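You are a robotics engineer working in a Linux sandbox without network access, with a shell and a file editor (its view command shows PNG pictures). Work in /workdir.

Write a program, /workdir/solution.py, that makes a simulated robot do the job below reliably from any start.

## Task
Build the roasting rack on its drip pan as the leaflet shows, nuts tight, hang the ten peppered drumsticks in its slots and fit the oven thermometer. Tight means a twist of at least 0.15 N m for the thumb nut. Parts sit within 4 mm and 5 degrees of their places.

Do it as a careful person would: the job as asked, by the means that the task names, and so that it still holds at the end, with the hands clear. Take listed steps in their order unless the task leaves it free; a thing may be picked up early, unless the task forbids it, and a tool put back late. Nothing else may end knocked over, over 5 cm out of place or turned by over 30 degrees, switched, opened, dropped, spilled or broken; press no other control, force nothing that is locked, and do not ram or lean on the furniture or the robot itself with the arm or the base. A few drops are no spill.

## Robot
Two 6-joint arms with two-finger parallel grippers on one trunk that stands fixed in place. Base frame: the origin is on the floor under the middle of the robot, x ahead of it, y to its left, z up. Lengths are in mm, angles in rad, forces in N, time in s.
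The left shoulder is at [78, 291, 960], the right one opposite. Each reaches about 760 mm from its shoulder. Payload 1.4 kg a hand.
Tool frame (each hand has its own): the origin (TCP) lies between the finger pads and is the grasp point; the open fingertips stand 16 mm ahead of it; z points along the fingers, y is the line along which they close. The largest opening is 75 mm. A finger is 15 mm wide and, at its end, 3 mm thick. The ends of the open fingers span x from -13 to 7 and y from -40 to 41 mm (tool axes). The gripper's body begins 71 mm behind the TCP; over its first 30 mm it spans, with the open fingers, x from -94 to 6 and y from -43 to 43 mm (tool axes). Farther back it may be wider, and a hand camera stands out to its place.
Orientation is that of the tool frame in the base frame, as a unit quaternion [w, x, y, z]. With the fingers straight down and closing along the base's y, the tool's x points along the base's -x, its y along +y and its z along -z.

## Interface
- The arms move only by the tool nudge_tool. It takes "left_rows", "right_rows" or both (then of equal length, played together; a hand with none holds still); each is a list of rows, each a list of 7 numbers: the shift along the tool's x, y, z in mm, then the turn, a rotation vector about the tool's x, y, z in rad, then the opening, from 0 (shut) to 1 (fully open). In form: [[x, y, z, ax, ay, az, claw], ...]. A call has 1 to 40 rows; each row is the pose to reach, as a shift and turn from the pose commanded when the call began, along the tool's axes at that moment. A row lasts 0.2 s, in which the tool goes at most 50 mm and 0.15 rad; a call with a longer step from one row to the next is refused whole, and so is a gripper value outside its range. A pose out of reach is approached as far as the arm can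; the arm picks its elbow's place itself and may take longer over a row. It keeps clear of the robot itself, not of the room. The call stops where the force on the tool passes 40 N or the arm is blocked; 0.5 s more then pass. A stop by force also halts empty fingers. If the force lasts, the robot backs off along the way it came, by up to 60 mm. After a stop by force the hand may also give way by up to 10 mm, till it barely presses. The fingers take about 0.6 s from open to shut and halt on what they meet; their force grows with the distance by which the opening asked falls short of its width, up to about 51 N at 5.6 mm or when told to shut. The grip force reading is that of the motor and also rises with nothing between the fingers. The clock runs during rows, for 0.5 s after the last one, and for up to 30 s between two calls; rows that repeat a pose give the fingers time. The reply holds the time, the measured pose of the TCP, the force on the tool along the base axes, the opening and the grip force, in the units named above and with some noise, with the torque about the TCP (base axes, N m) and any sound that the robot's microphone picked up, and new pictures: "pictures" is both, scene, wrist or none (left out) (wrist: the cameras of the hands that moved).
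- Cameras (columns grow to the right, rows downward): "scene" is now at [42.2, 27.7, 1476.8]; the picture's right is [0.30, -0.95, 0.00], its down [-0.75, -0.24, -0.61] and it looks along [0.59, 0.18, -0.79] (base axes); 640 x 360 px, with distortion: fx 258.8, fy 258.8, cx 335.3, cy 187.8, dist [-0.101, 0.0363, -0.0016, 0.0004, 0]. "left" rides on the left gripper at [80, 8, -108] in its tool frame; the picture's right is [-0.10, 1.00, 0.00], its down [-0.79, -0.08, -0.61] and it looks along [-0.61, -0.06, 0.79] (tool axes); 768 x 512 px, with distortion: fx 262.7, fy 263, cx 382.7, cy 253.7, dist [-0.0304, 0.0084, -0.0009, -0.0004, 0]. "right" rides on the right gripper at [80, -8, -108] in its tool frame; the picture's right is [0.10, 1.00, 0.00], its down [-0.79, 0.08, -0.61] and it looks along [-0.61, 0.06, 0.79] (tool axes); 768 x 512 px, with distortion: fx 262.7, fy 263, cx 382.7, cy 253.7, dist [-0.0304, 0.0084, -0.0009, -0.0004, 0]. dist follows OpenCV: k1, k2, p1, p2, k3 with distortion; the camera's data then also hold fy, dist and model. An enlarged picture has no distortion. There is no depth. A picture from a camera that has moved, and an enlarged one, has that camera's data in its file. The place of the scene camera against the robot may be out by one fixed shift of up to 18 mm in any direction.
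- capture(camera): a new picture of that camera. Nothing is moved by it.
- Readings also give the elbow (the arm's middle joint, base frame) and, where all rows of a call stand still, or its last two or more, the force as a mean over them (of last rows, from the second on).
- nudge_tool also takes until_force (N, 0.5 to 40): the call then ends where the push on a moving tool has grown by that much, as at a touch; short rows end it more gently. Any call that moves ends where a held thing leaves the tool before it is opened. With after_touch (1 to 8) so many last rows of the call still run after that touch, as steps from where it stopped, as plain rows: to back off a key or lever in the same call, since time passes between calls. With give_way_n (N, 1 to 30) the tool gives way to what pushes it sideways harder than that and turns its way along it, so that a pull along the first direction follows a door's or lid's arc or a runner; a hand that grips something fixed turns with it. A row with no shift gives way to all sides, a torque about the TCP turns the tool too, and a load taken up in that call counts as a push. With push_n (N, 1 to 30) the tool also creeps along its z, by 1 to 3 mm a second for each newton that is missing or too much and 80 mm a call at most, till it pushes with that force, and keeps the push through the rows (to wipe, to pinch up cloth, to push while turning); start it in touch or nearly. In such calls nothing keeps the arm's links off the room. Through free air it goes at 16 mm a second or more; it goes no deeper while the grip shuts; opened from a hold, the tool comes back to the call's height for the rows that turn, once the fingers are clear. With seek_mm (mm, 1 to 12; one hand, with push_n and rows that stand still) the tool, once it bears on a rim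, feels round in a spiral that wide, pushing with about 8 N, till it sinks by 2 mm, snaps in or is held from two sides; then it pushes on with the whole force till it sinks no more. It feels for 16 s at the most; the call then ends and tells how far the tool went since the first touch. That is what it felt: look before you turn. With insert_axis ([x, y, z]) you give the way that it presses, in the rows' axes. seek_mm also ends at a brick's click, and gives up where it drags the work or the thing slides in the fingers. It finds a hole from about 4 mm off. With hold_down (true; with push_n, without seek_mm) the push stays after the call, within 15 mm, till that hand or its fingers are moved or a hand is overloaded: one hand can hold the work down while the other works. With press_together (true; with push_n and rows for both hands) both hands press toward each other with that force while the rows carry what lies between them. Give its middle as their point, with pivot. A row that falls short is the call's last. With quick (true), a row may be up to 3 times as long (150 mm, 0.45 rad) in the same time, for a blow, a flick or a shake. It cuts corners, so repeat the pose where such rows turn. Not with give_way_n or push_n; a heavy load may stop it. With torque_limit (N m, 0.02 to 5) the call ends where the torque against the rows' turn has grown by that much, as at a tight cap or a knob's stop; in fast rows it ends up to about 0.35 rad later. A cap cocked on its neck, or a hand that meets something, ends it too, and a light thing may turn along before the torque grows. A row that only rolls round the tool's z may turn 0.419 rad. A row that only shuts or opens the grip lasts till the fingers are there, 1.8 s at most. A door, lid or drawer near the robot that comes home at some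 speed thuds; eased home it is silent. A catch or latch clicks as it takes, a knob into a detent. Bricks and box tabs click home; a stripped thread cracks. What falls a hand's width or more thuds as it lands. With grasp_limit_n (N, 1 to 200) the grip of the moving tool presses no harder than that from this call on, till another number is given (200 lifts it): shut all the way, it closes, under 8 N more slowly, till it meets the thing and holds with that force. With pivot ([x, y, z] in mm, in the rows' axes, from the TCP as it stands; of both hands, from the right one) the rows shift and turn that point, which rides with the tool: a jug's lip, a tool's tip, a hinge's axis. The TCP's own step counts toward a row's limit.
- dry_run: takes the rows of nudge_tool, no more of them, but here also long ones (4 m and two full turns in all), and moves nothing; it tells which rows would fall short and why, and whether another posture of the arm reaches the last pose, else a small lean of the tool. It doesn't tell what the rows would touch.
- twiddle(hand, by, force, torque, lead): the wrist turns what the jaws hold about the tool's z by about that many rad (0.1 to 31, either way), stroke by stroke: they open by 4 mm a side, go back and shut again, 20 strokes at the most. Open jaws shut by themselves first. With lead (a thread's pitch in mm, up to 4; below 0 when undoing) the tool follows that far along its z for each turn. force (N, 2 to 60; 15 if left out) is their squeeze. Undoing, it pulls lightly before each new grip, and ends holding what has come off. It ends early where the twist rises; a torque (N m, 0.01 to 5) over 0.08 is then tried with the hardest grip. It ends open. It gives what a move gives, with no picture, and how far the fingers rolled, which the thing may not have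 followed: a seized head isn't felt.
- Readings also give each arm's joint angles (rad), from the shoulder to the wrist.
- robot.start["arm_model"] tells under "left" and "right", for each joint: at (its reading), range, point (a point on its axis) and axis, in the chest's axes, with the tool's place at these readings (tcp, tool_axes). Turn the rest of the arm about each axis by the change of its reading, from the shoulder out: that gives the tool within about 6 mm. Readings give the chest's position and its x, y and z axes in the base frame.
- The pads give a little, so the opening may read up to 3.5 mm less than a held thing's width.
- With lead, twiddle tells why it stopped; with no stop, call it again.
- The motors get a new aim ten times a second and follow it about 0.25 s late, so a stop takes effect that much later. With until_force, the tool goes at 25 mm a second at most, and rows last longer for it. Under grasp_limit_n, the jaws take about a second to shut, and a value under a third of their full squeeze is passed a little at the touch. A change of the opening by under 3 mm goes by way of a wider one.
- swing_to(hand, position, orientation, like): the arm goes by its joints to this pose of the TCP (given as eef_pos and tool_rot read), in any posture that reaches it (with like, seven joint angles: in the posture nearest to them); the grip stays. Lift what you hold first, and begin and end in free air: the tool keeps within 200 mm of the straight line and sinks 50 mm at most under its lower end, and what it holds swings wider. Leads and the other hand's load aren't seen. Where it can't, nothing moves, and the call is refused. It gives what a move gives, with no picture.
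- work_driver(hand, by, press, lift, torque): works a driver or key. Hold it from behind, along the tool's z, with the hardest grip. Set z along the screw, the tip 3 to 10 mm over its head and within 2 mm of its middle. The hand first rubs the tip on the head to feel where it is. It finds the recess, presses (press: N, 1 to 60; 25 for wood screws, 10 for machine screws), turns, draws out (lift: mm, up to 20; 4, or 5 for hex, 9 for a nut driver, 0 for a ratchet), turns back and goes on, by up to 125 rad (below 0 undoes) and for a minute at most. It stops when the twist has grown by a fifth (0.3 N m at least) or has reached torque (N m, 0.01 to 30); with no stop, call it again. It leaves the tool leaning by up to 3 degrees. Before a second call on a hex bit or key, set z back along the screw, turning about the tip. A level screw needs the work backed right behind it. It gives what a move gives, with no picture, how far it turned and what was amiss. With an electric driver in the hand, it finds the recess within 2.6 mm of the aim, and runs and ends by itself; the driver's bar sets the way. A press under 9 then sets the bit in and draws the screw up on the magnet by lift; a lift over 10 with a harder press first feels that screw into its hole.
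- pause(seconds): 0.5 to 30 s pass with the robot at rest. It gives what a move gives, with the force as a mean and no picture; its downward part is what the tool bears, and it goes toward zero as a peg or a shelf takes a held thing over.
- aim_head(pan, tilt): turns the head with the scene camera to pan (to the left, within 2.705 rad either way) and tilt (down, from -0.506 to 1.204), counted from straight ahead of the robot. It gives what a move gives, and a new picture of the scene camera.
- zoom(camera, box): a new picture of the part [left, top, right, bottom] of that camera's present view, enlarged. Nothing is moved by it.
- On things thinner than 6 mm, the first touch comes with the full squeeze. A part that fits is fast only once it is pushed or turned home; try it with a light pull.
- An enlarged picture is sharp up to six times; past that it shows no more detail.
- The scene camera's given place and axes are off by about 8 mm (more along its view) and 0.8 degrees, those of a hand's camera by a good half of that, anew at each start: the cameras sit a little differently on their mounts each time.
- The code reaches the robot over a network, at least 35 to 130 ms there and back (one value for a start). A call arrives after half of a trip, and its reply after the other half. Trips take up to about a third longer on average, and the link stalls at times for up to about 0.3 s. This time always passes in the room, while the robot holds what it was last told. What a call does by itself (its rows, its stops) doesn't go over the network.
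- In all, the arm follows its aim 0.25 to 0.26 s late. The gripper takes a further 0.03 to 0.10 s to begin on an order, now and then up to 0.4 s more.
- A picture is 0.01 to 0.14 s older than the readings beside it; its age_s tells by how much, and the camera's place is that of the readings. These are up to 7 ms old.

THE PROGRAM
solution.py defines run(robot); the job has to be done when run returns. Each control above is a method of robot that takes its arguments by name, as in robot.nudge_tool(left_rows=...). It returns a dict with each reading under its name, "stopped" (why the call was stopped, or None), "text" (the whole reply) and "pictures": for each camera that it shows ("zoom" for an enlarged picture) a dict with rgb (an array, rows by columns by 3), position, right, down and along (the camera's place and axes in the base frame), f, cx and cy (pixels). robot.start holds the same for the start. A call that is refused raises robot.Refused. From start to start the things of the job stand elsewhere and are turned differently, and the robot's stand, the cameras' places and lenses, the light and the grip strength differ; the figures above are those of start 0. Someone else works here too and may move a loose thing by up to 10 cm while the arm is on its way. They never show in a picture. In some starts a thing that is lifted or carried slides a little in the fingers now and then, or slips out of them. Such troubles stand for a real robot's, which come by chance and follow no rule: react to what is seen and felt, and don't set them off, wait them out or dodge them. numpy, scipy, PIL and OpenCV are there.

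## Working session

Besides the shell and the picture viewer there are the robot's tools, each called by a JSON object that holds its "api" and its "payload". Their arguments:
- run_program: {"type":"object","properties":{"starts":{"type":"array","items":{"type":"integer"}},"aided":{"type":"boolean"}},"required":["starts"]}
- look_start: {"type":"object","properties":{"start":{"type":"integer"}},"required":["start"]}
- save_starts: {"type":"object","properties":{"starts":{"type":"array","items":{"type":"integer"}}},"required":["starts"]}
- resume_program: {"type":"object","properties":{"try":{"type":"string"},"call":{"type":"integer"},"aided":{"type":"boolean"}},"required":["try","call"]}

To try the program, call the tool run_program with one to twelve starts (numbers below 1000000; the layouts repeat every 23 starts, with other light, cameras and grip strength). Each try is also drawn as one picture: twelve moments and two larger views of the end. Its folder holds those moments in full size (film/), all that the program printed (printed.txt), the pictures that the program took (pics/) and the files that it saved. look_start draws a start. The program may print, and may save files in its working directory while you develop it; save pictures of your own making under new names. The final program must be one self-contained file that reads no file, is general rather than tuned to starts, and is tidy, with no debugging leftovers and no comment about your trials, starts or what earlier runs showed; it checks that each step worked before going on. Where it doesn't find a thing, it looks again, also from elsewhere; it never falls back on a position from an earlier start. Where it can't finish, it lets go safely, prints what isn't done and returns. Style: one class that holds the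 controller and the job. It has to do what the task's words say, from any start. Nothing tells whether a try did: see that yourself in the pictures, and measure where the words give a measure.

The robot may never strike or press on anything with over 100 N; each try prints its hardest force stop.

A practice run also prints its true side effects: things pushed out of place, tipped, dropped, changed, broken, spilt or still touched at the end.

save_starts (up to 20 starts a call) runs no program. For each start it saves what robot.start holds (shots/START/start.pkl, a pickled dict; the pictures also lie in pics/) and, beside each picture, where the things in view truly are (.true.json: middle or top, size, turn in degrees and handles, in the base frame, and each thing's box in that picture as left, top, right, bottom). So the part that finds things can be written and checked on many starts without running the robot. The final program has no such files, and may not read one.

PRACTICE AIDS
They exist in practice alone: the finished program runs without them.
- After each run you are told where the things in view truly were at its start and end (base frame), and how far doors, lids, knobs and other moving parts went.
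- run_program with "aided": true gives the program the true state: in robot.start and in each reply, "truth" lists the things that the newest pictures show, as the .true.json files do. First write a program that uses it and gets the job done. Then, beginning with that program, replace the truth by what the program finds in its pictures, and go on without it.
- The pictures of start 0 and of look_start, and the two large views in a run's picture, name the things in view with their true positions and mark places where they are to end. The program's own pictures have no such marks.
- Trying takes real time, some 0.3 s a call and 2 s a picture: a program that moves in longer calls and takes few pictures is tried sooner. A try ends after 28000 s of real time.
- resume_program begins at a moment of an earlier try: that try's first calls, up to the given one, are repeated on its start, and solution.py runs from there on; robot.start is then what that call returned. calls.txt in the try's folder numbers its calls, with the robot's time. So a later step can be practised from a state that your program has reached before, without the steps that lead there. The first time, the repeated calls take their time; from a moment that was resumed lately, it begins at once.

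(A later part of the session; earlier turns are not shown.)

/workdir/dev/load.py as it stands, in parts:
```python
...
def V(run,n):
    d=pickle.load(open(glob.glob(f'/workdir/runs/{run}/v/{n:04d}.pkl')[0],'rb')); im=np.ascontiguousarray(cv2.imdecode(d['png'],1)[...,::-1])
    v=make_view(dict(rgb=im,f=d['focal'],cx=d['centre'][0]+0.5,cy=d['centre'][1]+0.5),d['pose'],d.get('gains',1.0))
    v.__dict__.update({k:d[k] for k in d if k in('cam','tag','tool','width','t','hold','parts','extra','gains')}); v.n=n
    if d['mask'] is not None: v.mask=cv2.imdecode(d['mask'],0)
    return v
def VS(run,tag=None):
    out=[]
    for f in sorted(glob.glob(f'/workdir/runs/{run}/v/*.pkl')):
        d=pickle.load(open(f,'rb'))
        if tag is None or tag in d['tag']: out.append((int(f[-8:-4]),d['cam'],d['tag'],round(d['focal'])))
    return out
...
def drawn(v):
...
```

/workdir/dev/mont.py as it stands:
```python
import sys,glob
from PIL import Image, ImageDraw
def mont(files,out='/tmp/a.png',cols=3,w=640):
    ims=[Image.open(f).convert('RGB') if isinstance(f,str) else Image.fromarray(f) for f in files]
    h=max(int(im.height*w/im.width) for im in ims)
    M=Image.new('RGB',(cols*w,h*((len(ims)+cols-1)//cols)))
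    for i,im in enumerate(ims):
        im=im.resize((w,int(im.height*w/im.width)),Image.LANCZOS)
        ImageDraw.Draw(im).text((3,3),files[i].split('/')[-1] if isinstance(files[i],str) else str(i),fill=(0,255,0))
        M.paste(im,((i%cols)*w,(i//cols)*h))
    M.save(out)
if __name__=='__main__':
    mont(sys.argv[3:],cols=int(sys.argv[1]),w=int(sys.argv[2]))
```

```bash
cd /workdir/runs; for s in 50 62 63 64 77 51; do echo "== $s"; grep -B7 "RECOVER.*miss a nut" 020_start$s/log.txt | grep -v "  look" | cut -c1-420 | head -16; done
```

```text
== 50
[558 1220s]   hold 53 0.90 [ 0.2 -0.   0. ] [ 0.2  1.5 -0.2] w 21.4 tilt 1.3
[565 1232s]   fitted nut scene 0.58 [-143.    45.9  913.5] off [0.  0.9 0.2] [-0. -0.  0.] TRUE []
[565 1232s]   strokes left lean 0 from 56 span 186
[573 1250s]   test idle T6 l-0 a1 w42 | T11 l-0 a2 w42 | T1 l-0 a0 w42
[622 1360s]   ! nudge_tool ['stopped in row 9 (left hand): the held thing left the tool; the commanded pose is now the measured one']
[622 1360s]   run 913.3>907.3 T8 l0 a5 w22 | T13 l0 a4 w22 | T8 l1 a4 w22 | T13 l0 a3 w22 | T9 l1 a4 w22 | T11 l0 a4 w22 | T10 l1 a4 w22 | T12 l0 a4 w22 | T11 l0 a4 w22 | T10 l0 a4 w22 | T9 l1 a5 w22 | T28 l2 a4 w22 BACK T-5 l-0 a1 w42 | T-14 l-0 a1 w42
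[622 1360s] RECOVER <run_path>.Trouble: the fingers miss a nut ['insist', 'fit_with_checkpoints', 'fit', 'fit', 'tighten', 'run_down', 'run_down', 'check_nut_grip']
[628 1370s] STEP nut [-143.   45.  907.]
[628 1370s]   strokes left lean 0 from 56 span 185
[636 1387s]   test idle T8 l-0 a1 w42 | T9 l0 a1 w42 | T7 l0 a1 w42
[637 1391s]   ! nudge_tool ['stopped in row 9 (left hand): the held thing left the tool; the commanded pose is now the measured one']
[637 1391s]   run 907.3>907.3  BACK 
[637 1391s] RECOVER <run_path>.Trouble: the fingers miss a nut ['insist', 'fit_with_checkpoints', 'fit', 'fit', 'tighten', 'run_down', 'run_down', 'check_nut_grip']
[643 1400s] STEP nut [-143.   45.  907.]
[643 1400s]   strokes left lean 0 from 56 span 186
[651 1417s]   test idle T2 l-0 a0 w42 | T12 l0 a1 w42 | T9 l0 a1 w42
== 62
[667 1547s]   hold 53 0.91 [-0.1 -0.   0.2] [ 0.1  0.2 -0.1] w 21.4 tilt 0.4
[674 1556s]   fitted nut scene 0.60 [-142.4  -45.1  913.6] off [ 0.6 -0.1  0.3] [-0. -0. -0.] TRUE []
[674 1556s]   strokes right lean 0 from 131 span 186
[683 1577s]   test idle T3 l0 a1 w42 | T8 l-0 a1 w42 | T6 l-0 a0 w42
[737 1699s]   ! nudge_tool ['stopped in row 1 (right hand): the held thing left the tool; the commanded pose is now the measured one']
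[737 1699s]   run 913.3>906.7 T8 l1 a2 w22 | T7 l0 a2 w22 | T9 l1 a3 w22 | T9 l0 a2 w22 | T9 l1 a2 w22 | T6 l0 a2 w22 | T8 l0 a2 w22 | T9 l0 a2 w22 | T10 l0 a2 w22 | T5 l0 a3 w22 | T13 l0 a1 w22 | T20 l1 a1 w22 | T10 l0 a2 w22 BACK T-9 l-0 a0 w42 | T-11 l0 a1 w42
[737 1699s] RECOVER <run_path>.Trouble: the fingers miss a nut ['insist', 'fit_with_checkpoints', 'fit', 'fit', 'tighten', 'run_down', 'run_down', 'check_nut_grip']
[743 1709s] STEP nut [-143.  -45.  907.]
[743 1709s]   strokes right lean 0 from 131 span 186
[752 1729s]   test idle T5 l0 a0 w42 | T7 l-0 a1 w42 | T12 l0 a1 w42
[753 1732s]   ! nudge_tool ['stopped in row 9 (right hand): the held thing left the tool; the commanded pose is now the measured one']
[753 1732s]   run 906.7>906.7  BACK 
[753 1732s] RECOVER <run_path>.Trouble: the fingers miss a nut ['insist', 'fit_with_checkpoints', 'fit', 'fit', 'tighten', 'run_down', 'run_down', 'check_nut_grip']
== 63
[472 995s]   fitted nut scene 0.46 [143.3 -44.1 914. ] off [0.3 0.9 0.7] [-0. -0.  0.] TRUE []
[472 995s]   strokes right lean 50 from 60 span 66
[477 1009s]   settle 2 [ 0.2 -0.7 -0. ]
[481 1016s]   test idle T8 l-0 a1 w42 | T14 l0 a1 w42 | T11 l0 a0 w42
[558 1246s]   ! nudge_tool ['stopped in row 8 (right hand): the held thing left the tool; the commanded pose is now the measured one']
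[558 1246s]   run 913.3>906.8 T20 l1 a6 w22 | T13 l1 a4 w24 | T17 l1 a4 w22 | T17 l1 a4 w24 | T16 l0 a3 w22 | T12 l0 a4 w24 | T14 l0 a3 w22 | T14 l1 a4 w23 | T7 l1 a3 w22 | T15 l0 a2 w22 | T19 l0 a3 w24 | T15 l1 a4 w22 | T2 l0 a3 w23 | T19 l1 a3 w22 | T12 l0 a3 w23 | T17 l1 a3 w23 | T10 l0 a1 w22 | T18 l0 a2 w23 | T13 l1 a0 w22 | T15 l1 a2 w23 | T15 l0 a1 w22 | T12 l1 a2 w23 | T14 l1 a2 w22 | T18 l0 a2 w23 | T15 l1 a
[558 1246s] RECOVER <run_path>.Trouble: the fingers miss a nut ['insist', 'fit_with_checkpoints', 'fit', 'fit', 'tighten', 'run_down', 'run_down', 'check_nut_grip']
== 64
[469 1044s]   hold 53 0.87 [ 0.2  0.  -0.2] [-0.1  0.1  0.1] w 22.6 tilt 0.4
[476 1055s]   fitted nut scene 0.58 [-143.1   45.3  913.2] off [-0.1  0.3 -0.1] [ 0. -0. -0.] TRUE []
[476 1055s]   strokes left lean 0 from 49 span 186
[484 1072s]   test idle T9 l0 a5 w42 | T6 l0 a2 w42 | T1 l-0 a2 w42
[533 1183s]   ! nudge_tool ['stopped in row 9 (left hand): the held thing left the tool; the commanded pose is now the measured one']
[533 1183s]   run 913.3>907.3 T11 l-0 a1 w22 | T15 l0 a1 w22 | T12 l0 a1 w22 | T12 l0 a1 w22 | T8 l0 a1 w22 | T10 l0 a1 w22 | T12 l0 a3 w22 | T12 l0 a2 w22 | T12 l0 a1 w22 | T13 l-0 a0 w22 | T10 l-0 a1 w22 | T13 l1 a2 w22 BACK T-8 l-0 a1 w42 | T-4 l0 a1 w42
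[533 1183s] RECOVER <run_path>.Trouble: the fingers miss a nut ['insist', 'fit_with_checkpoints', 'fit', 'fit', 'tighten', 'run_down', 'run_down', 'check_nut_grip']
--
[613 1332s]   hold 51 0.93 [ 0.1  0.1 -0.1] [-0.2  0.1  0.9] w 22.3 tilt 0.1
[620 1342s]   fitted nut scene 0.59 [-143.6  -45.1  913.5] off [-0.6 -0.1  0.2] [ 0. -0. -0.] TRUE []
[620 1342s]   strokes right lean 10 from 153 span 186
[629 1362s]   test idle T7 l0 a2 w42 | T7 l0 a1 w42 | T6 l0 a1 w42
[678 1495s]   ! nudge_tool ['stopped in row 13 (right hand): the held thing left the tool; the commanded pose is now the measured one']
[678 1495s]   run 913.3>907.3 T12 l0 a7 w23 | T9 l0 a7 w23 | T10 l1 a5 w23 | T7 l-0 a8 w23 | T10 l-0 a6 w22 | T11 l0 a7 w22 | T3 l-0 a7 w22 | T8 l-0 a5 w22 | T9 l-0 a6 w22 | T8 l0 a5 w22 | T6 l-0 a5 w22 | T7 l0 a5 w22 BACK T0 l0 a1 w42 | T-11 l-0 a1 w42
[678 1495s] RECOVER <run_path>.Trouble: the fingers miss a nut ['insist', 'fit_with_checkpoints', 'fit', 'fit', 'tighten', 'run_down', 'run_down', 'check_nut_grip']
== 77
[699 1392s]   hold 53 0.87 [ 0.1  0.  -0.2] [-0.1 -0.6  0.1] w 21.8 tilt 0.9
[706 1403s]   fitted nut scene 0.50 [-143.5   43.7  913.7] off [-0.5 -1.3  0.4] [ 0. -0. -0.] TRUE []
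[706 1403s]   strokes left lean 0 from 52 span 186
[714 1420s]   test idle T5 l-0 a0 w42 | T6 l0 a1 w42 | T6 l-0 a1 w42
[763 1528s]   ! nudge_tool ['stopped in row 9 (left hand): the held thing left the tool; the commanded pose is now the measured one']
[763 1528s]   run 913.3>907.3 T13 l-0 a5 w22 | T-1 l-1 a8 w22 | T13 l-0 a6 w22 | T13 l-0 a8 w22 | T13 l-0 a7 w22 | T12 l0 a6 w22 | T12 l-0 a5 w22 | T9 l0 a5 w22 | T9 l-0 a5 w22 | T10 l-0 a5 w22 | T8 l-0 a5 w22 | T12 l0 a4 w22 BACK T-10 l0 a1 w42 | T-10 l0 a0 w42
[763 1528s] RECOVER <run_path>.Trouble: the fingers miss a nut ['insist', 'fit_with_checkpoints', 'fit', 'fit', 'tighten', 'run_down', 'run_down', 'check_nut_grip']
[769 1538s] STEP nut [-143.   45.  907.]
[769 1538s]   strokes left lean 0 from 52 span 186
[777 1555s]   test idle T6 l0 a0 w42 | T2 l-0 a1 w42 | T3 l0 a1 w42
[779 1560s]   ! nudge_tool ['stopped in row 3 (left hand): the held thing left the tool; the commanded pose is now the measured one']
[779 1560s]   run 907.3>907.3  BACK 
[779 1560s] RECOVER <run_path>.Trouble: the fingers miss a nut ['insist', 'fit_with_checkpoints', 'fit', 'fit', 'tighten', 'run_down', 'run_down', 'check_nut_grip']
[786 1572s] STEP nut [-143.   45.  907.]
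[786 1572s]   strokes left lean 0 from 52 span 185
[794 1588s]   test idle T9 l-0 a1 w42 | T7 l0 a1 w42 | T7 l-0 a1 w42
== 51
[623 1054s]   aim_hand [143.  45. 923.] left
[627 1055s]   fitted nut left 0.54 [140.8  44.2 906.9] off [-2.2 -0.8 -6.4] [-0. -0.  0.] TRUE []
[627 1055s]   strokes left lean 50 from 6 span 63
[637 1072s]   test idle T14 l0 a0 w42 | T19 l0 a1 w42 | T6 l0 a2 w42
[654 1125s]   run 913.3>912.0 T10 l0 a1 w23 | T11 l0 a2 w22 | T10 l0 a2 w23 | T10 l-0 a2 w22 | T12 l0 a2 w23 | T8 l0 a2 w22 | T9 l0 a3 w23 | T11 l0 a2 w22 | T13 l-0 a2 w0 BACK T-18 l-0 a1 w42 | T-13 l0 a2 w42
[654 1125s] RECOVER <run_path>.Trouble: the fingers miss a nut ['insist', 'fit_with_checkpoints', 'fit', 'fit', 'tighten', 'run_down', 'run_down', 'check_nut_grip']
[659 1134s] STEP nut [143.  45. 907.]
[659 1134s]   strokes left lean 50 from 6 span 63
[666 1149s]   settle 2 [-0.3  0.2  1.1]
[670 1156s]   test idle T16 l-0 a1 w42 | T6 l-0 a3 w42 | T6 l-0 a3 w42
[671 1161s]   run 912.0>912.0 T11 l0 a1 w0 BACK 
[671 1161s] RECOVER <run_path>.Trouble: the fingers miss a nut ['insist', 'fit_with_checkpoints', 'fit', 'fit', 'tighten', 'run_down', 'run_down', 'check_nut_grip']
[676 1170s] STEP nut [143.  45. 907.]
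[676 1170s]   strokes left lean 50 from 6 span 63
[683 1184s]   settle 2 [0.2 0.6 0.3]
[687 1192s]   test idle T9 l-0 a3 w42 | T9 l0 a2 w42 | T10 l0 a2 w42
```

```bash
cd /workdir/runs; sed -n '/^\[622 /,/^\[700 /p' 020_start50/log.txt | cut -c1-300 | head -60; grep -n "" 020_start50/calls.txt | sed -n 618,626p; ls 020_start50; cat 020_start50/printed.txt | tail -30 | cut -c1-400
```

```text
[622 1360s]   ! nudge_tool ['stopped in row 9 (left hand): the held thing left the tool; the commanded pose is now the measured one']
[622 1360s]   run 913.3>907.3 T8 l0 a5 w22 | T13 l0 a4 w22 | T8 l1 a4 w22 | T13 l0 a3 w22 | T9 l1 a4 w22 | T11 l0 a4 w22 | T10 l1 a4 w22 | T12 l0 a4 w22 | T11 l0 a4 w22 | T10 l0 a4 w22 | T9 l1 a5 w22 | T28 l2 a4 w22 BACK T-5 l-0 a1 w42 | T-14 l-0 a1 w42
[622 1360s] RECOVER <run_path>.Trouble: the fingers miss a nut ['insist', 'fit_with_checkpoints', 'fit', 'fit', 'tighten', 'run_down', 'run_down', 'check_nut_grip']
[628 1370s] STEP nut [-143.   45.  907.]
[628 1370s]   strokes left lean 0 from 56 span 185
[630 1375s]   look left 207 0.67 [0.1 0.2 0.2] [ 0.  -0.   0.1]
[636 1387s]   test idle T8 l-0 a1 w42 | T9 l0 a1 w42 | T7 l0 a1 w42
[637 1391s]   ! nudge_tool ['stopped in row 9 (left hand): the held thing left the tool; the commanded pose is now the measured one']
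[637 1391s]   run 907.3>907.3  BACK 
[637 1391s] RECOVER <run_path>.Trouble: the fingers miss a nut ['insist', 'fit_with_checkpoints', 'fit', 'fit', 'tighten', 'run_down', 'run_down', 'check_nut_grip']
[643 1400s] STEP nut [-143.   45.  907.]
[643 1400s]   strokes left lean 0 from 56 span 186
[645 1405s]   look left 210 0.65 [ 0.  -0.   0.1] [ 0. -0. -0.]
[651 1417s]   test idle T2 l-0 a0 w42 | T12 l0 a1 w42 | T9 l0 a1 w42
[652 1421s]   ! nudge_tool ['stopped in row 9 (left hand): the held thing left the tool; the commanded pose is now the measured one']
[652 1421s]   run 907.3>907.3  BACK 
[652 1421s] RECOVER <run_path>.Trouble: the fingers miss a nut ['insist', 'fit_with_checkpoints', 'fit', 'fit', 'tighten', 'run_down', 'run_down', 'check_nut_grip']
[658 1431s] STEP nut [-143.   45.  907.]
[658 1431s]   strokes left lean 0 from 56 span 185
[660 1436s]   look left 211 0.66 [ 0.  -0.2  0.1] [-0.  0.  0.]
[666 1448s]   test idle T9 l-0 a1 w42 | T6 l0 a1 w42 | T-1 l0 a1 w42
[674 1468s]   run 907.3>906.2 T15 l1 a9 w22 | T4 l1 a7 w22 BACK T-3 l0 a1 w42 | T-11 l0 a1 w42
[676 1473s]   settle 2 [ 0.3 -0.3 -0.4]
[679 1478s]   test 0.29 T38 l3 a1 w22
[684 1485s]   fitted nut scene 0.57 [-142.    44.3  907.2] off [ 1.  -0.7  0.2] [ 0. -0. -0.] TRUE []
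[684 1485s] STEP nut [-143.  -45.  907.]
[684 1485s] PICK right nut [-194.1  -85.6  749.7] t1 y131 at 10.0 d14 h115 l-10 r0 -> [-143.  -45.  913.] t0 h-59 l-9 r0
[684 1485s] RECOVER <run_path>.Trouble: no free way for the right arm ['insist', 'fit_with_checkpoints', 'fit', 'fit', 'push_in', 'bring', 'pick_up', 'pick_up', 'travel', 'route', 'route']
[686 1492s] STEP nut [-143.  -45.  907.]
[686 1492s] PICK right nut [-194.1  -85.6  749.7] t1 y131 at 10.0 d14 h115 l-10 r0 -> [-143.  -45.  913.] t0 h-59 l-9 r0
[686 1492s] RECOVER <run_path>.Trouble: no free way for the right arm ['insist', 'fit_with_checkpoints', 'fit', 'fit', 'push_in', 'bring', 'pick_up', 'pick_up', 'travel', 'route', 'route']
[688 1499s] STEP nut [-143.  -45.  907.]
[688 1499s] PICK right nut [-194.1  -85.6  749.7] t1 y131 at 10.0 d14 h115 l-10 r0 -> [-143.  -45.  913.] t0 h-59 l-9 r0
[688 1499s] RECOVER <run_path>.Trouble: no free way for the right arm ['insist', 'fit_with_checkpoints', 'fit', 'fit', 'push_in', 'bring', 'pick_up', 'pick_up', 'travel', 'route', 'route']
[690 1508s] STEP nut [-143.  -45.  907.]
[690 1508s] PICK right nut [-194.1  -85.6  749.7] t1 y131 at 10.0 d14 h115 l-10 r0 -> [-143.  -45.  913.] t0 h-59 l-9 r0
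[690 1508s] RECOVER <run_path>.Trouble: no free way for the right arm ['insist', 'fit_with_checkpoints', 'fit', 'fit', 'push_in', 'bring', 'pick_up', 'pick_up', 'travel', 'route', 'route']
[692 1514s] STEP nut [-143.  -45.  907.]
[692 1514s] PICK right nut [-194.1  -85.6  749.7] t1 y131 at 10.0 d14 h115 l-10 r0 -> [-143.  -45.  913.] t0 h-59 l-9 r0
[692 1514s] RECOVER <run_path>.Trouble: no free way for the right arm ['insist', 'fit_with_checkpoints', 'fit', 'fit', 'push_in', 'bring', 'pick_up', 'pick_up', 'travel', 'route', 'route']
[694 1522s] STEP nut [-143.  -45.  907.]
[694 1522s] PICK right nut [-194.1  -85.6  749.7] t1 y131 at 10.0 d14 h115 l-10 r0 -> [-143.  -45.  913.] t0 h-59 l-9 r0
[694 1522s] RECOVER <run_path>.Trouble: no free way for the right arm ['insist', 'fit_with_checkpoints', 'fit', 'fit', 'push_in', 'bring', 'pick_up', 'pick_up', 'travel', 'route', 'route']
[696 1532s] STEP nut [-143.  -45.  907.]
[696 1532s] PICK right nut [-194.1  -85.6  749.7] t1 y131 at 10.0 d14 h115 l-10 r0 -> [-143.  -45.  913.] t0 h-59 l-9 r0
[696 1532s] RECOVER <run_path>.Trouble: no free way for the right arm ['insist', 'fit_with_checkpoints', 'fit', 'fit', 'push_in', 'bring', 'pick_up', 'pick_up', 'travel', 'route', 'route']
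[698 1544s] STEP nut [-143.  -45.  907.]
[698 1544s] PICK right nut [-194.1  -85.6  749.7] t1 y131 at 10.0 d14 h115 l-10 r0 -> [-143.  -45.  913.] t0 h-59 l-9 r0
[700 1556s]   ! nudge_tool ["right hand out of reach, approached as far as the arm can: row 4 (row 4: the arm would meet the robot's body; short by 12.0 mm and 0.07 rad)"]
618:618 1351.2 s nudge_tool
619:619 1352.4 s nudge_tool
620:620 1355.0 s nudge_tool
621:621 1356.2 s nudge_tool
622:622 1359.9 s nudge_tool
623:623 1361.8 s nudge_tool
624:624 1362.6 s swing_to
625:625 1364.4 s nudge_tool
626:626 1369.0 s nudge_tool
calls.txt
cp_plate.txt
film
film.png
log.txt
pics
printed.txt
solution.py
v
Stopped, since the right arm was stopped: it cannot get there. Not done: 1 nut, 10 drumstick, 1 thermometer.
['nut', 'drumstick', 'drumstick', 'drumstick', 'drumstick', 'drumstick', 'drumstick', 'drumstick', 'drumstick', 'drumstick', 'drumstick', 'thermometer']
```

```bash
cd /workdir/runs; for s in 62 63 64 77; do echo "== $s"; grep -A12 "RECOVER.*miss a nut" 020_start$s/log.txt | grep -v "  look" | cut -c1-260 | tail -14; done
```

```text
== 62
[752 1729s]   test idle T5 l0 a0 w42 | T7 l-0 a1 w42 | T12 l0 a1 w42
[753 1732s]   ! nudge_tool ['stopped in row 9 (right hand): the held thing left the tool; the commanded pose is now the measured one']
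[753 1732s]   run 906.7>906.7  BACK 
[753 1732s] RECOVER <run_path>.Trouble: the fingers miss a nut ['insist', 'fit_with_checkpoints', 'fit', 'fit', 'tighten', 'run_down', 'run_down', 'check_nut_grip']
[759 1741s] STEP nut [-143.  -45.  907.]
[759 1741s]   strokes right lean 0 from 131 span 186
[765 1756s]   settle 2 [0.1 0.4 0.2]
[769 1764s]   test idle T0 l0 a1 w42 | T6 l0 a1 w42 | T10 l-0 a1 w42
[773 1774s]   run 906.7>906.2 T9 l0 a1 w22 BACK T-11 l0 a1 w42
[777 1782s]   test 0.39 T39 l3 a2 w22
[783 1792s]   fitted nut scene 0.55 [-142.8  -45.7  907.8] off [ 0.2 -0.7  0.8] [ 0. -0. -0.] TRUE []
[784 1794s] CHECKPOINT nuts 784
[784 1794s] STEP drumstick [108.   44.5 907. ]
[784 1794s] PICK left drumstick [-141.8  231.8  768.3] t93 y-86 at 8.0 d8 h-86 l26 r0 -> [108.  44. 907.] t0 h-37 l40 r0
== 63
[558 1246s] RECOVER <run_path>.Trouble: the fingers miss a nut ['insist', 'fit_with_checkpoints', 'fit', 'fit', 'tighten', 'run_down', 'run_down', 'check_nut_grip']
[564 1257s] PAN [-0.6 -0.2] -0.76 total [-1.5 -1.9] -1.45
[564 1257s] STEP nut [143. -45. 907.]
[564 1257s]   strokes right lean 50 from 61 span 66
[572 1274s]   test idle T8 l0 a1 w42 | T12 l0 a2 w42 | T12 l0 a2 w42
[574 1280s]   run 906.8>906.6 T23 l1 a1 w23 BACK T-10 l-0 a1 w42
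[578 1288s]   test 0.4 T48 l2 a2 w22
[583 1296s]   fitted nut scene 0.45 [143.6 -44.6 907.3] off [0.6 0.4 0.3] [ 0. -0.  0.] TRUE []
[583 1296s] STEP nut [-143.   45.  907.]
[583 1296s] PICK right nut [-180.4 -329.8  750.3] t1 y112 at 10.0 d9 h26 l19 r0 -> [-143.   45.  913.] t0 h59 l20 r0
[588 1302s]   close True [-182.6 -335.5  753.5] t0 y76
== 64
[566 1249s] PICK right nut [ 130.9 -306.7  759.9] t1 y151 at 10.0 d9 h30 l10 r-1 -> [-143.  -45.  913.] t0 h59 l9 r0
[569 1255s]   close True [ 131.7 -306.9  760.6] t0 y70
--
[678 1495s] RECOVER <run_path>.Trouble: the fingers miss a nut ['insist', 'fit_with_checkpoints', 'fit', 'fit', 'tighten', 'run_down', 'run_down', 'check_nut_grip']
[684 1505s] STEP nut [-143.  -45.  907.]
[684 1505s]   strokes left lean 10 from 37 span 186
[689 1517s]   settle 2 [-0.4 -0.7  0.7]
[693 1524s]   test idle T5 l-0 a1 w42 | T10 l0 a1 w42 | T6 l-0 a1 w42
[701 1546s]   run 907.3>906.2 T18 l1 a2 w23 | T22 l1 a2 w23 BACK T-8 l-0 a2 w42 | T-6 l0 a1 w42
[705 1554s]   test 0.33 T38 l1 a2 w23
[710 1562s]   fitted nut scene 0.59 [-144.2  -44.7  906.9] off [-1.2  0.3 -0.1] [ 0. -0. -0.] TRUE [([143.7, 46.2, 914.0], -163.0, 0)]
[711 1563s] CHECKPOINT nuts 711
[711 1563s] STEP drumstick [108.   44.5 907. ]
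[711 1563s] PICK left drumstick [ -0.5 231.8 768.3] t93 y-89 at 8.0 d8 h-88 l26 r0 -> [108.  44. 907.] t0 h-37 l20 r0
== 77
[794 1588s]   test idle T9 l-0 a1 w42 | T7 l0 a1 w42 | T7 l-0 a1 w42
[796 1594s]   ! nudge_tool ['stopped in row 3 (left hand): the held thing left the tool; the commanded pose is now the measured one']
[796 1594s]   run 907.3>907.3  BACK 
[796 1594s] RECOVER <run_path>.Trouble: the fingers miss a nut ['insist', 'fit_with_checkpoints', 'fit', 'fit', 'tighten', 'run_down', 'run_down', 'check_nut_grip']
[803 1606s] STEP nut [-143.   45.  907.]
[803 1606s]   strokes left lean 0 from 52 span 186
[808 1618s]   settle 2 [ 0.   0.8 -0.3]
[812 1625s]   test idle T6 l0 a2 w42 | T8 l0 a1 w42 | T8 l-0 a2 w42
[820 1643s]   run 907.3>906.2 T24 l1 a2 w23 | T23 l1 a2 w23 BACK T-7 l-0 a1 w42 | T-6 l0 a2 w42
[824 1650s]   test 0.33 T39 l2 a4 w23
[829 1657s]   fitted nut scene 0.50 [-143.9   45.6  907.7] off [-0.9  0.6  0.7] [ 0. -0. -0.] TRUE []
[829 1657s] STEP nut [-143.  -45.  907.]
[829 1657s] PICK right thermometer [ 180.9 -487.4  747. ] t180 y89 at 45.0 d9 h-17 l49 r0 -> [-156. -423.  772.] t90 h-120 l-40 r0
[834 1680s]   close True [ 179.4 -490.2  743.6] t179 y-70
```

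```bash
cd /workdir/runs; grep -A2 "held thing left" 020_start*/log.txt 018_start*/log.txt 017_start*/log.txt | cut -c1-150 | grep -v "^--" | awk '{print}' | head -90
```

```text
020_start50/log.txt:[622 1360s]   ! nudge_tool ['stopped in row 9 (left hand): the held thing left the tool; the commanded pose is now the measured on
020_start50/log.txt-[622 1360s]   run 913.3>907.3 T8 l0 a5 w22 | T13 l0 a4 w22 | T8 l1 a4 w22 | T13 l0 a3 w22 | T9 l1 a4 w22 | T11 l0 a4 w22 | T10 l1 
020_start50/log.txt-[622 1360s] RECOVER <run_path>.Trouble: the fingers miss a nut ['insist', 'fit_with_checkpoints', 'fit', 'fit', 'tighten', 'run_do
020_start50/log.txt:[637 1391s]   ! nudge_tool ['stopped in row 9 (left hand): the held thing left the tool; the commanded pose is now the measured on
020_start50/log.txt-[637 1391s]   run 907.3>907.3  BACK 
020_start50/log.txt-[637 1391s] RECOVER <run_path>.Trouble: the fingers miss a nut ['insist', 'fit_with_checkpoints', 'fit', 'fit', 'tighten', 'run_do
020_start50/log.txt:[652 1421s]   ! nudge_tool ['stopped in row 9 (left hand): the held thing left the tool; the commanded pose is now the measured on
020_start50/log.txt-[652 1421s]   run 907.3>907.3  BACK 
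020_start50/log.txt-[652 1421s] RECOVER <run_path>.Trouble: the fingers miss a nut ['insist', 'fit_with_checkpoints', 'fit', 'fit', 'tighten', 'run_do
020_start62/log.txt:[737 1699s]   ! nudge_tool ['stopped in row 1 (right hand): the held thing left the tool; the commanded pose is now the measured o
020_start62/log.txt-[737 1699s]   run 913.3>906.7 T8 l1 a2 w22 | T7 l0 a2 w22 | T9 l1 a3 w22 | T9 l0 a2 w22 | T9 l1 a2 w22 | T6 l0 a2 w22 | T8 l0 a2 w
020_start62/log.txt-[737 1699s] RECOVER <run_path>.Trouble: the fingers miss a nut ['insist', 'fit_with_checkpoints', 'fit', 'fit', 'tighten', 'run_do
020_start62/log.txt:[753 1732s]   ! nudge_tool ['stopped in row 9 (right hand): the held thing left the tool; the commanded pose is now the measured o
020_start62/log.txt-[753 1732s]   run 906.7>906.7  BACK 
020_start62/log.txt-[753 1732s] RECOVER <run_path>.Trouble: the fingers miss a nut ['insist', 'fit_with_checkpoints', 'fit', 'fit', 'tighten', 'run_do
020_start63/log.txt:[558 1246s]   ! nudge_tool ['stopped in row 8 (right hand): the held thing left the tool; the commanded pose is now the measured o
020_start63/log.txt-[558 1246s]   run 913.3>906.8 T20 l1 a6 w22 | T13 l1 a4 w24 | T17 l1 a4 w22 | T17 l1 a4 w24 | T16 l0 a3 w22 | T12 l0 a4 w24 | T14 
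020_start63/log.txt-[558 1246s] RECOVER <run_path>.Trouble: the fingers miss a nut ['insist', 'fit_with_checkpoints', 'fit', 'fit', 'tighten', 'run_do
020_start64/log.txt:[533 1183s]   ! nudge_tool ['stopped in row 9 (left hand): the held thing left the tool; the commanded pose is now the measured on
020_start64/log.txt-[533 1183s]   run 913.3>907.3 T11 l-0 a1 w22 | T15 l0 a1 w22 | T12 l0 a1 w22 | T12 l0 a1 w22 | T8 l0 a1 w22 | T10 l0 a1 w22 | T12 
020_start64/log.txt-[533 1183s] RECOVER <run_path>.Trouble: the fingers miss a nut ['insist', 'fit_with_checkpoints', 'fit', 'fit', 'tighten', 'run_do
020_start64/log.txt:[678 1495s]   ! nudge_tool ['stopped in row 13 (right hand): the held thing left the tool; the commanded pose is now the measured 
020_start64/log.txt-[678 1495s]   run 913.3>907.3 T12 l0 a7 w23 | T9 l0 a7 w23 | T10 l1 a5 w23 | T7 l-0 a8 w23 | T10 l-0 a6 w22 | T11 l0 a7 w22 | T3 l
020_start64/log.txt-[678 1495s] RECOVER <run_path>.Trouble: the fingers miss a nut ['insist', 'fit_with_checkpoints', 'fit', 'fit', 'tighten', 'run_do
020_start77/log.txt:[763 1528s]   ! nudge_tool ['stopped in row 9 (left hand): the held thing left the tool; the commanded pose is now the measured on
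020_start77/log.txt-[763 1528s]   run 913.3>907.3 T13 l-0 a5 w22 | T-1 l-1 a8 w22 | T13 l-0 a6 w22 | T13 l-0 a8 w22 | T13 l-0 a7 w22 | T12 l0 a6 w22 |
020_start77/log.txt-[763 1528s] RECOVER <run_path>.Trouble: the fingers miss a nut ['insist', 'fit_with_checkpoints', 'fit', 'fit', 'tighten', 'run_do
020_start77/log.txt:[779 1560s]   ! nudge_tool ['stopped in row 3 (left hand): the held thing left the tool; the commanded pose is now the measured on
020_start77/log.txt-[779 1560s]   run 907.3>907.3  BACK 
020_start77/log.txt-[779 1560s] RECOVER <run_path>.Trouble: the fingers miss a nut ['insist', 'fit_with_checkpoints', 'fit', 'fit', 'tighten', 'run_do
020_start77/log.txt:[796 1594s]   ! nudge_tool ['stopped in row 3 (left hand): the held thing left the tool; the commanded pose is now the measured on
020_start77/log.txt-[796 1594s]   run 907.3>907.3  BACK 
020_start77/log.txt-[796 1594s] RECOVER <run_path>.Trouble: the fingers miss a nut ['insist', 'fit_with_checkpoints', 'fit', 'fit', 'tighten', 'run_do
018_start22/log.txt:[342 671s]   ! nudge_tool ['stopped in row 14 (left hand): the held thing left the tool; the commanded pose is now the measured on
018_start22/log.txt-[342 671s]   run 41 T11 l0 a3 w23 | T10 l-0 a2 w23 | T7 l-0 a3 w23 | T12 l0 a4 w22 | T9 l0 a2 w22 | T16 l0 a3 w22 | T18 l0 a1 w22 
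018_start22/log.txt:[342 671s] RECOVER <run_path>.Trouble: the left arm was stopped: stopped in row 14 (left hand): the held thing left the tool; the 
018_start22/log.txt-[348 680s] STEP nut [143.  45. 907.]
018_start22/log.txt-[348 680s]   strokes left lean 29 from 50 span 144
018_start22/log.txt:[358 705s]   ! nudge_tool ['stopped in row 14 (left hand): the held thing left the tool; the commanded pose is now the measured on
018_start22/log.txt-[358 705s]   run 41  BACK 
018_start22/log.txt:[358 705s] RECOVER <run_path>.Trouble: the left arm was stopped: stopped in row 14 (left hand): the held thing left the tool; the 
018_start22/log.txt-[364 714s] STEP nut [143.  45. 907.]
018_start22/log.txt-[364 714s]   strokes left lean 29 from 50 span 144
018_start22/log.txt:[379 762s]   ! nudge_tool ['stopped in row 14 (left hand): the held thing left the tool; the commanded pose is now the measured on
018_start22/log.txt-[379 762s]   run 41 T23 l1 a8 w23 | T17 l1 a3 w23 | T22 l1 a6 w23 BACK T-12 l-0 a3 w42 | T-5 l-0 a1 w42
018_start22/log.txt:[379 762s] RECOVER <run_path>.Trouble: the left arm was stopped: stopped in row 14 (left hand): the held thing left the tool; the 
018_start22/log.txt-[385 772s] STEP nut [143.  45. 907.]
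018_start22/log.txt-[385 772s]   strokes left lean 29 from 50 span 144
018_start22/log.txt:[414 852s]   ! nudge_tool ['stopped in row 14 (left hand): the held thing left the tool; the commanded pose is now the measured on
018_start22/log.txt-[414 852s]   run 41  BACK 
018_start22/log.txt:[414 852s] RECOVER <run_path>.Trouble: the left arm was stopped: stopped in row 14 (left hand): the held thing left the tool; the 
018_start22/log.txt-[420 862s] STEP nut [143.  45. 907.]
018_start22/log.txt-[420 862s]   strokes left lean 29 from 50 span 144
018_start22/log.txt:[429 884s]   ! nudge_tool ['stopped in row 14 (left hand): the held thing left the tool; the commanded pose is now the measured on
018_start22/log.txt-[429 884s]   run 41  BACK 
018_start22/log.txt:[429 884s] RECOVER <run_path>.Trouble: the left arm was stopped: stopped in row 14 (left hand): the held thing left the tool; the 
018_start22/log.txt-[435 894s] STEP nut [143.  45. 907.]
018_start22/log.txt-[435 894s]   strokes left lean 29 from 50 span 144
018_start22/log.txt:[451 944s]   ! nudge_tool ['stopped in row 14 (left hand): the held thing left the tool; the commanded pose is now the measured on
018_start22/log.txt-[451 944s]   run 41 T24 l1 a5 w23 | T22 l1 a4 w23 | T20 l1 a5 w23 BACK T-7 l0 a4 w42 | T-9 l-0 a2 w42
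018_start22/log.txt:[451 944s] RECOVER <run_path>.Trouble: the left arm was stopped: stopped in row 14 (left hand): the held thing left the tool; the 
018_start22/log.txt-[457 953s] PAN [-1.2  1.1] 0.41 total [-1.2  1.1] 0.41
018_start22/log.txt-[457 953s] STEP nut [143.  45. 907.]
018_start22/log.txt:[472 1002s]   ! nudge_tool ['stopped in row 14 (left hand): the held thing left the tool; the commanded pose is now the measured o
018_start22/log.txt-[472 1002s]   run 41 T19 l1 a1 w23 | T16 l1 a1 w23 | T28 l1 a2 w23 BACK T-10 l0 a2 w42 | T-12 l-0 a1 w42
018_start22/log.txt:[472 1002s] RECOVER <run_path>.Trouble: the left arm was stopped: stopped in row 14 (left hand): the held thing left the tool; the
018_start22/log.txt:[478 1012s] PHASE FAILED nuts the left arm was stopped: stopped in row 14 (left hand): the held thing left the tool; the commanded
018_start22/log.txt-[480 1014s] STEP drumstick [108.   44.5 907. ]
018_start22/log.txt-[480 1014s] PICK left drumstick [-61.6 229.7 768.1] t92 y-94 at 8.0 d8 h-94 l27 r0 -> [108.  44. 907.] t0 h-37 l29 r0
018_start48/log.txt:[387 759s]   ! nudge_tool ['stopped in row 12 (left hand): the held thing left the tool; the commanded pose is now the measured on
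018_start48/log.txt-[387 759s]   run 41 T6 l0 a2 w22 | T13 l0 a2 w23 | T2 l0 a2 w23 | T7 l-0 a3 w23 | T12 l-0 a3 w22 | T8 l0 a2 w22 | T11 l0 a2 w23 | 
018_start48/log.txt:[387 759s] RECOVER <run_path>.Trouble: the left arm was stopped: stopped in row 12 (left hand): the held thing left the tool; the 
018_start48/log.txt-[393 769s] STEP nut [143.  45. 907.]
018_start48/log.txt-[393 769s]   strokes left lean 40 from 49 span 126
018_start48/log.txt:[406 808s]   ! nudge_tool ['stopped in row 13 (left hand): the held thing left the tool; the commanded pose is now the measured on
018_start48/log.txt-[406 808s]   run 41 T23 l0 a1 w23 | T17 l1 a1 w23 BACK T-4 l0 a1 w42 | T-6 l0 a1 w42
018_start48/log.txt:[406 808s] RECOVER <run_path>.Trouble: the left arm was stopped: stopped in row 13 (left hand): the held thing left the tool; the 
018_start48/log.txt-[412 818s] STEP nut [143.  45. 907.]
018_start48/log.txt-[412 818s]   strokes left lean 40 from 49 span 126
018_start48/log.txt:[430 876s]   ! nudge_tool ['stopped in row 12 (left hand): the held thing left the tool; the commanded pose is now the measured on
018_start48/log.txt-[430 876s]   run 41 T30 l1 a5 w23 | T22 l1 a3 w23 | T21 l1 a3 w23 | T26 l1 a1 w23 BACK T-6 l0 a1 w42 | T-11 l0 a0 w42
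018_start48/log.txt:[430 876s] RECOVER <run_path>.Trouble: the left arm was stopped: stopped in row 12 (left hand): the held thing left the tool; the 
018_start48/log.txt-[436 886s] STEP nut [143.  45. 907.]
018_start48/log.txt-[436 886s]   strokes left lean 40 from 49 span 126
018_start48/log.txt:[451 933s]   ! nudge_tool ['stopped in row 12 (left hand): the held thing left the tool; the commanded pose is now the measured on
018_start48/log.txt-[451 933s]   run 41 T27 l1 a2 w23 | T21 l1 a2 w23 | T24 l1 a1 w23 BACK T-2 l0 a1 w42 | T-16 l-0 a0 w42
018_start48/log.txt:[451 933s] RECOVER <run_path>.Trouble: the left arm was stopped: stopped in row 12 (left hand): the held thing left the tool; the 
018_start48/log.txt-[457 942s] STEP nut [143.  45. 907.]
018_start48/log.txt-[457 942s]   strokes left lean 40 from 49 span 126
018_start48/log.txt:[471 984s]   ! nudge_tool ['stopped in row 13 (left hand): the held thing left the tool; the commanded pose is now the measured on
```

```bash
cd /workdir/runs; grep -H "END real" 020_start*/log.txt 019_start*/log.txt 018_start*/log.txt; for s in 63 64; do awk '{print $NF}' 020_start$s/calls.txt | sort | uniq -c; grep -E "CHECKPOINT" 020_start$s/log.txt; done
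```

```text
020_start46/log.txt:[1787 3705s] END real 7135 cpu 535
020_start50/log.txt:[703 1564s] END real 3002 cpu 173
020_start51/log.txt:[778 1380s] END real 2501 cpu 176
020_start53/log.txt:[1809 3469s] END real 6866 cpu 497
020_start55/log.txt:[1641 3710s] END real 7444 cpu 765
020_start56/log.txt:[802 1378s] END real 2543 cpu 291
020_start58/log.txt:[244 318s] END real 781 cpu 93
020_start62/log.txt:[1354 2832s] END real 5839 cpu 437
020_start63/log.txt:[1218 2445s] END real 5078 cpu 255
020_start64/log.txt:[1130 2280s] END real 4468 cpu 185
020_start77/log.txt:[1492 2721s] END real 5523 cpu 264
020_start88/log.txt:[1721 3271s] END real 6627 cpu 348
018_start20/log.txt:[1109 2167s] END real 4245 cpu 199
018_start21/log.txt:[1036 2073s] END real 3994 cpu 259
018_start22/log.txt:[882 1680s] END real 3257 cpu 177
018_start48/log.txt:[941 1887s] END real 3493 cpu 165
018_start49/log.txt:[1102 2118s] END real 4077 cpu 290
018_start52/log.txt:[1027 2225s] END real 4420 cpu 267
018_start54/log.txt:[1060 2170s] END real 4316 cpu 179
018_start57/log.txt:[1120 2038s] END real 4111 cpu 214
018_start59/log.txt:[973 2214s] END real 4374 cpu 301
018_start60/log.txt:[1069 2086s] END real 4223 cpu 166
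018_start61/log.txt:[1021 2064s] END real 4206 cpu 171
018_start65/log.txt:[1086 2242s] END real 4423 cpu 220
     64 aim_head
    100 capture
    834 nudge_tool
      3 pause
      2 swing_to
    215 zoom
[226 386s] CHECKPOINT plate 226
[855 1821s] CHECKPOINT nuts 855
[1127 2315s] CHECKPOINT hung 1127
     67 aim_head
     97 capture
    773 nudge_tool
      3 pause
      2 swing_to
    188 zoom
[231 410s] CHECKPOINT plate 231
[711 1563s] CHECKPOINT nuts 711
[1028 2127s] CHECKPOINT hung 1028grep: 019_start*/log.txt: No such file or directory
```

```bash
cd /workdir/runs; sed -n '1,/^\[120 /p' 020_start58/log.txt | cut -c1-260
```

```text
[0 0s] layout 12
[5 12s] gains scene [ 91. 100. 112.]
[16 15s] stock plate [  1.3 365.2 763.8] t0 y138
[16 15s] stock drumstick [ -62.7 -231.8  768.3] t93 y94 [-140.2 -232.2  768.3] t93 y88 [  -3.3 -231.9  768.3] t93 y87 [-142.6  231.7  768.3] t93 y-86 [  74.3 -231.9  768.3] t93 y94 [-63.7 231.7 768.3] t93 y-93 [ 133.8 -231.8  768.3] t93 y86 [ -1.8 231.9 768.3]
[16 15s] stock leg [  31.1 -400.2  897.8] t0 y52 [ -33.7 -400.5  897.7] t0 y83
[16 15s] stock post [ 116.1 -367.5  817.9] t0 y94
[16 15s] stock thermometer [-151.6 -282.3  771.8] t91 y69
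[19 45s]   look left 293 0.84 [-33.9 -16.5   4.4] [-0.8 -0.8  2.8]
[21 49s]   look left 245 0.80 [0.2 1.6 0.8] [ 0.3 -0.2  0. ]
[23 53s]   look left 347 0.81 [-0.1  0.4  0.1] [-0.1 -0.1  0.2]
[25 57s]   look left 219 0.73 [ 0.2 -0.8 -2.7] [ 0.1  0.1 -0.2]
[27 61s]   look left 263 0.85 [ 0.8 -0.3 -1.6] [ 0.  -0.2  0.1]
[29 64s]   look left 222 0.84 [ 0.   0.  -0.1] [ 0.  -0.1 -0.1]
[29 64s]   look left 398 0.95 [-0.2  0.7 -0.8] [ 0.  -0.1 -0.1]
[29 64s] gains left [100. 100. 112.]
[33 74s]   look right 272 0.84 [-28.4  -6.4  -0.5] [ 1.6 -2.2  3.4]
[35 77s]   look right 232 0.80 [-1.  -2.3  0.6] [ 0.1 -0.3  0.2]
[37 82s]   look right 391 0.80 [-4.8 -0.3 -0.1] [ 0.3 -0.1 -0.1]
[39 86s]   look right 169 0.84 [0.6 0.7 1. ] [ 0.  -0.1  0.3]
[41 88s]   look right 255 0.84 [-0.4  0.5  0.4] [0.2 0.1 0.1]
[41 88s]   look right 325 0.93 [-0.1  0.9  1.5] [ 0.1  0.1 -0.3]
[41 88s] gains right [122. 100. 111.]
[42 93s] STEP leg [143.  45. 754.]
[53 94s] stock leg [  31.1 -400.2  897.8] t0 y52 [ -33.7 -400.5  897.7] t0 y83 [  31.2 -335.1  897.8] t0 y87 [332.5 147.1 746.2] t90 y-176
[53 94s] PICK right leg [ -33.7 -400.5  897.7] t0 y83 at 85.0 d11 h0 l49 r0 -> [143.  45. 754.] t0 h0 l50 r0
[55 100s]   look right 150 0.66 [-0.3 -2.4  1.1] [ 0.3 -0.2  0.2]
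[56 100s]   close True [ -35.8 -400.4  898. ] t0 y23
[60 110s]   picked True right [ -42.5 -399.7  916.1] F [-1.2  1.  -4.5] w 11.3
[64 116s] PAN [-1.6  0.8] 1.30 total [-1.6  0.8] 1.30
[67 118s] PAN [8.3 0.1] 0.51 total [6.8 1.1] 1.81
[67 118s] RECOVER <run_path>.Trouble: the pan has been pushed ['insist', 'fit_with_checkpoints', 'fit', 'fit', 'push_in', 'mate', 'check_hold', 'check_hold', 'look', 'look', 'look', 'look', 'survey']
[71 124s] PAN [-6.7 -1.8] -1.16 total [ 0.2 -1. ] 0.65
[74 126s]   look right UNMATCHED
[74 126s]   look right UNMATCHED
[75 126s]   hold 8 0.15 [ 1.6 -0.3 -1.8] [-0.   1.7 -0.1] w 11.3 tilt 2.3
[78 129s]   mouth 700 0.73 [0. 0. 0.]
[82 138s]   settle 3 [ 0.1  0.4 -0.7]
[83 140s]   plumb 29>18 aim [ -55.6 -400.1] from [ 0.1  0.4 28.4] to [-0.7 -0.8 18.7] F [1. 1. 2.]
[84 141s]   plumb 18>6 aim [ -55.6 -400.1] from [-0.7 -0.8 18.7] to [-0.7 -1.4  6.2] F [0. 1. 2.]
[85 143s]   plumb 6>-6 aim [ -55.6 -400.1] from [-0.7 -1.4  6.2] to [ 4.4 -5.3 -0.9] F [-1.  1.  4.]
[91 151s] STEP leg [143.  45. 754.]
[91 151s] PICK right leg [ -40.5 -399.1  898. ] t0 y22 at 85.0 d11 h0 l49 r0 -> [143.  45. 754.] t0 h0 l50 r0
[95 156s]   look right UNMATCHED
[96 156s] RECOVER <run_path>.Trouble: a leg is no longer where it was ['insist', 'fit_with_checkpoints', 'fit', 'fit', 'push_in', 'bring', 'pick_up', 'pick_up', 'close_look', 'close_look']
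[99 162s] STEP leg [143.  45. 754.]
[110 164s] stock leg [  26.4 -399.6  897.8] t0 y51 [  27.2 -334.4  897.8] t0 y86 [334.  144.2 746.2] t90 y-177 [ -94.2 -426.6  755.5] t90 y-17
[110 164s] PICK right leg [  27.2 -334.4  897.8] t0 y86 at 85.0 d11 h-4 l50 r0 -> [143.  45. 754.] t0 h0 l50 r0
[114 174s]   look right UNMATCHED
[115 174s]   close True [  32.9 -328.8  899.4] t0 y133
[119 186s]   settle 3 [ 15.1 -13.8  40.9]
[120 187s] RECOVER <run_path>.Trouble: the fingers shut to 0.0 mm on a leg ['insist', 'fit_with_checkpoints', 'fit', 'fit', 'push_in', 'bring', 'pick_up', 'pick_up']
```

```bash
cd /workdir/dev; cat > t90.py <<'E'
from load import *
run=sys.argv[1]; ims=[]
for n in sys.argv[2:]:
    v=V(run,int(n)); print(v.image.shape); ims.append(drawn(v))
cv2.imwrite('/tmp/a.png',ims[0][...,::-1])
E
python - <<'E'
from load import *
print(VS('020_start58')[:40])
E
python t90.py 020_start58 53
```

```text
[(6, 'scene', '', 269), (7, 'scene', '', 364), (16, 'scene', '', 968), (19, 'left', '', 263), (21, 'left', '', 263), (23, 'left', '', 263), (25, 'left', '', 263), (27, 'left', '', 263), (29, 'left', '', 263), (33, 'right', '', 263), (35, 'right', '', 263), (37, 'right', '', 263), (39, 'right', '', 263), (41, 'right', '', 263), (43, 'scene', 'leg', 269), (44, 'scene', 'leg', 362), (53, 'scene', 'leg', 968), (55, 'right', 'leg', 263), (56, 'right', 'leg', 433), (62, 'right', 'leg', 263), (63, 'scene', 'leg', 269), (64, 'scene', 'leg', 645), (65, 'right', 'leg', 263), (66, 'scene', 'leg', 269), (67, 'scene', 'leg', 644), (69, 'right', 'leg', 263), (70, 'scene', 'leg', 269), (71, 'scene', 'leg', 654), (72, 'right', 'leg', 263), (73, 'scene', 'leg', 269), (74, 'scene', 'leg', 649), (75, 'right', 'leg', 297), (76, 'right', 'leg', 561), (77, 'scene', 'leg', 269), (78, 'scene',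 'leg', 653), (90, 'scene', 'leg', 269), (91, 'scene', 'leg', 653), (93, 'right', 'leg', 263), (94, 'scene', 'leg', 269), (95, 'scene', 'leg', 653)]
(883, 1586, 3)
```

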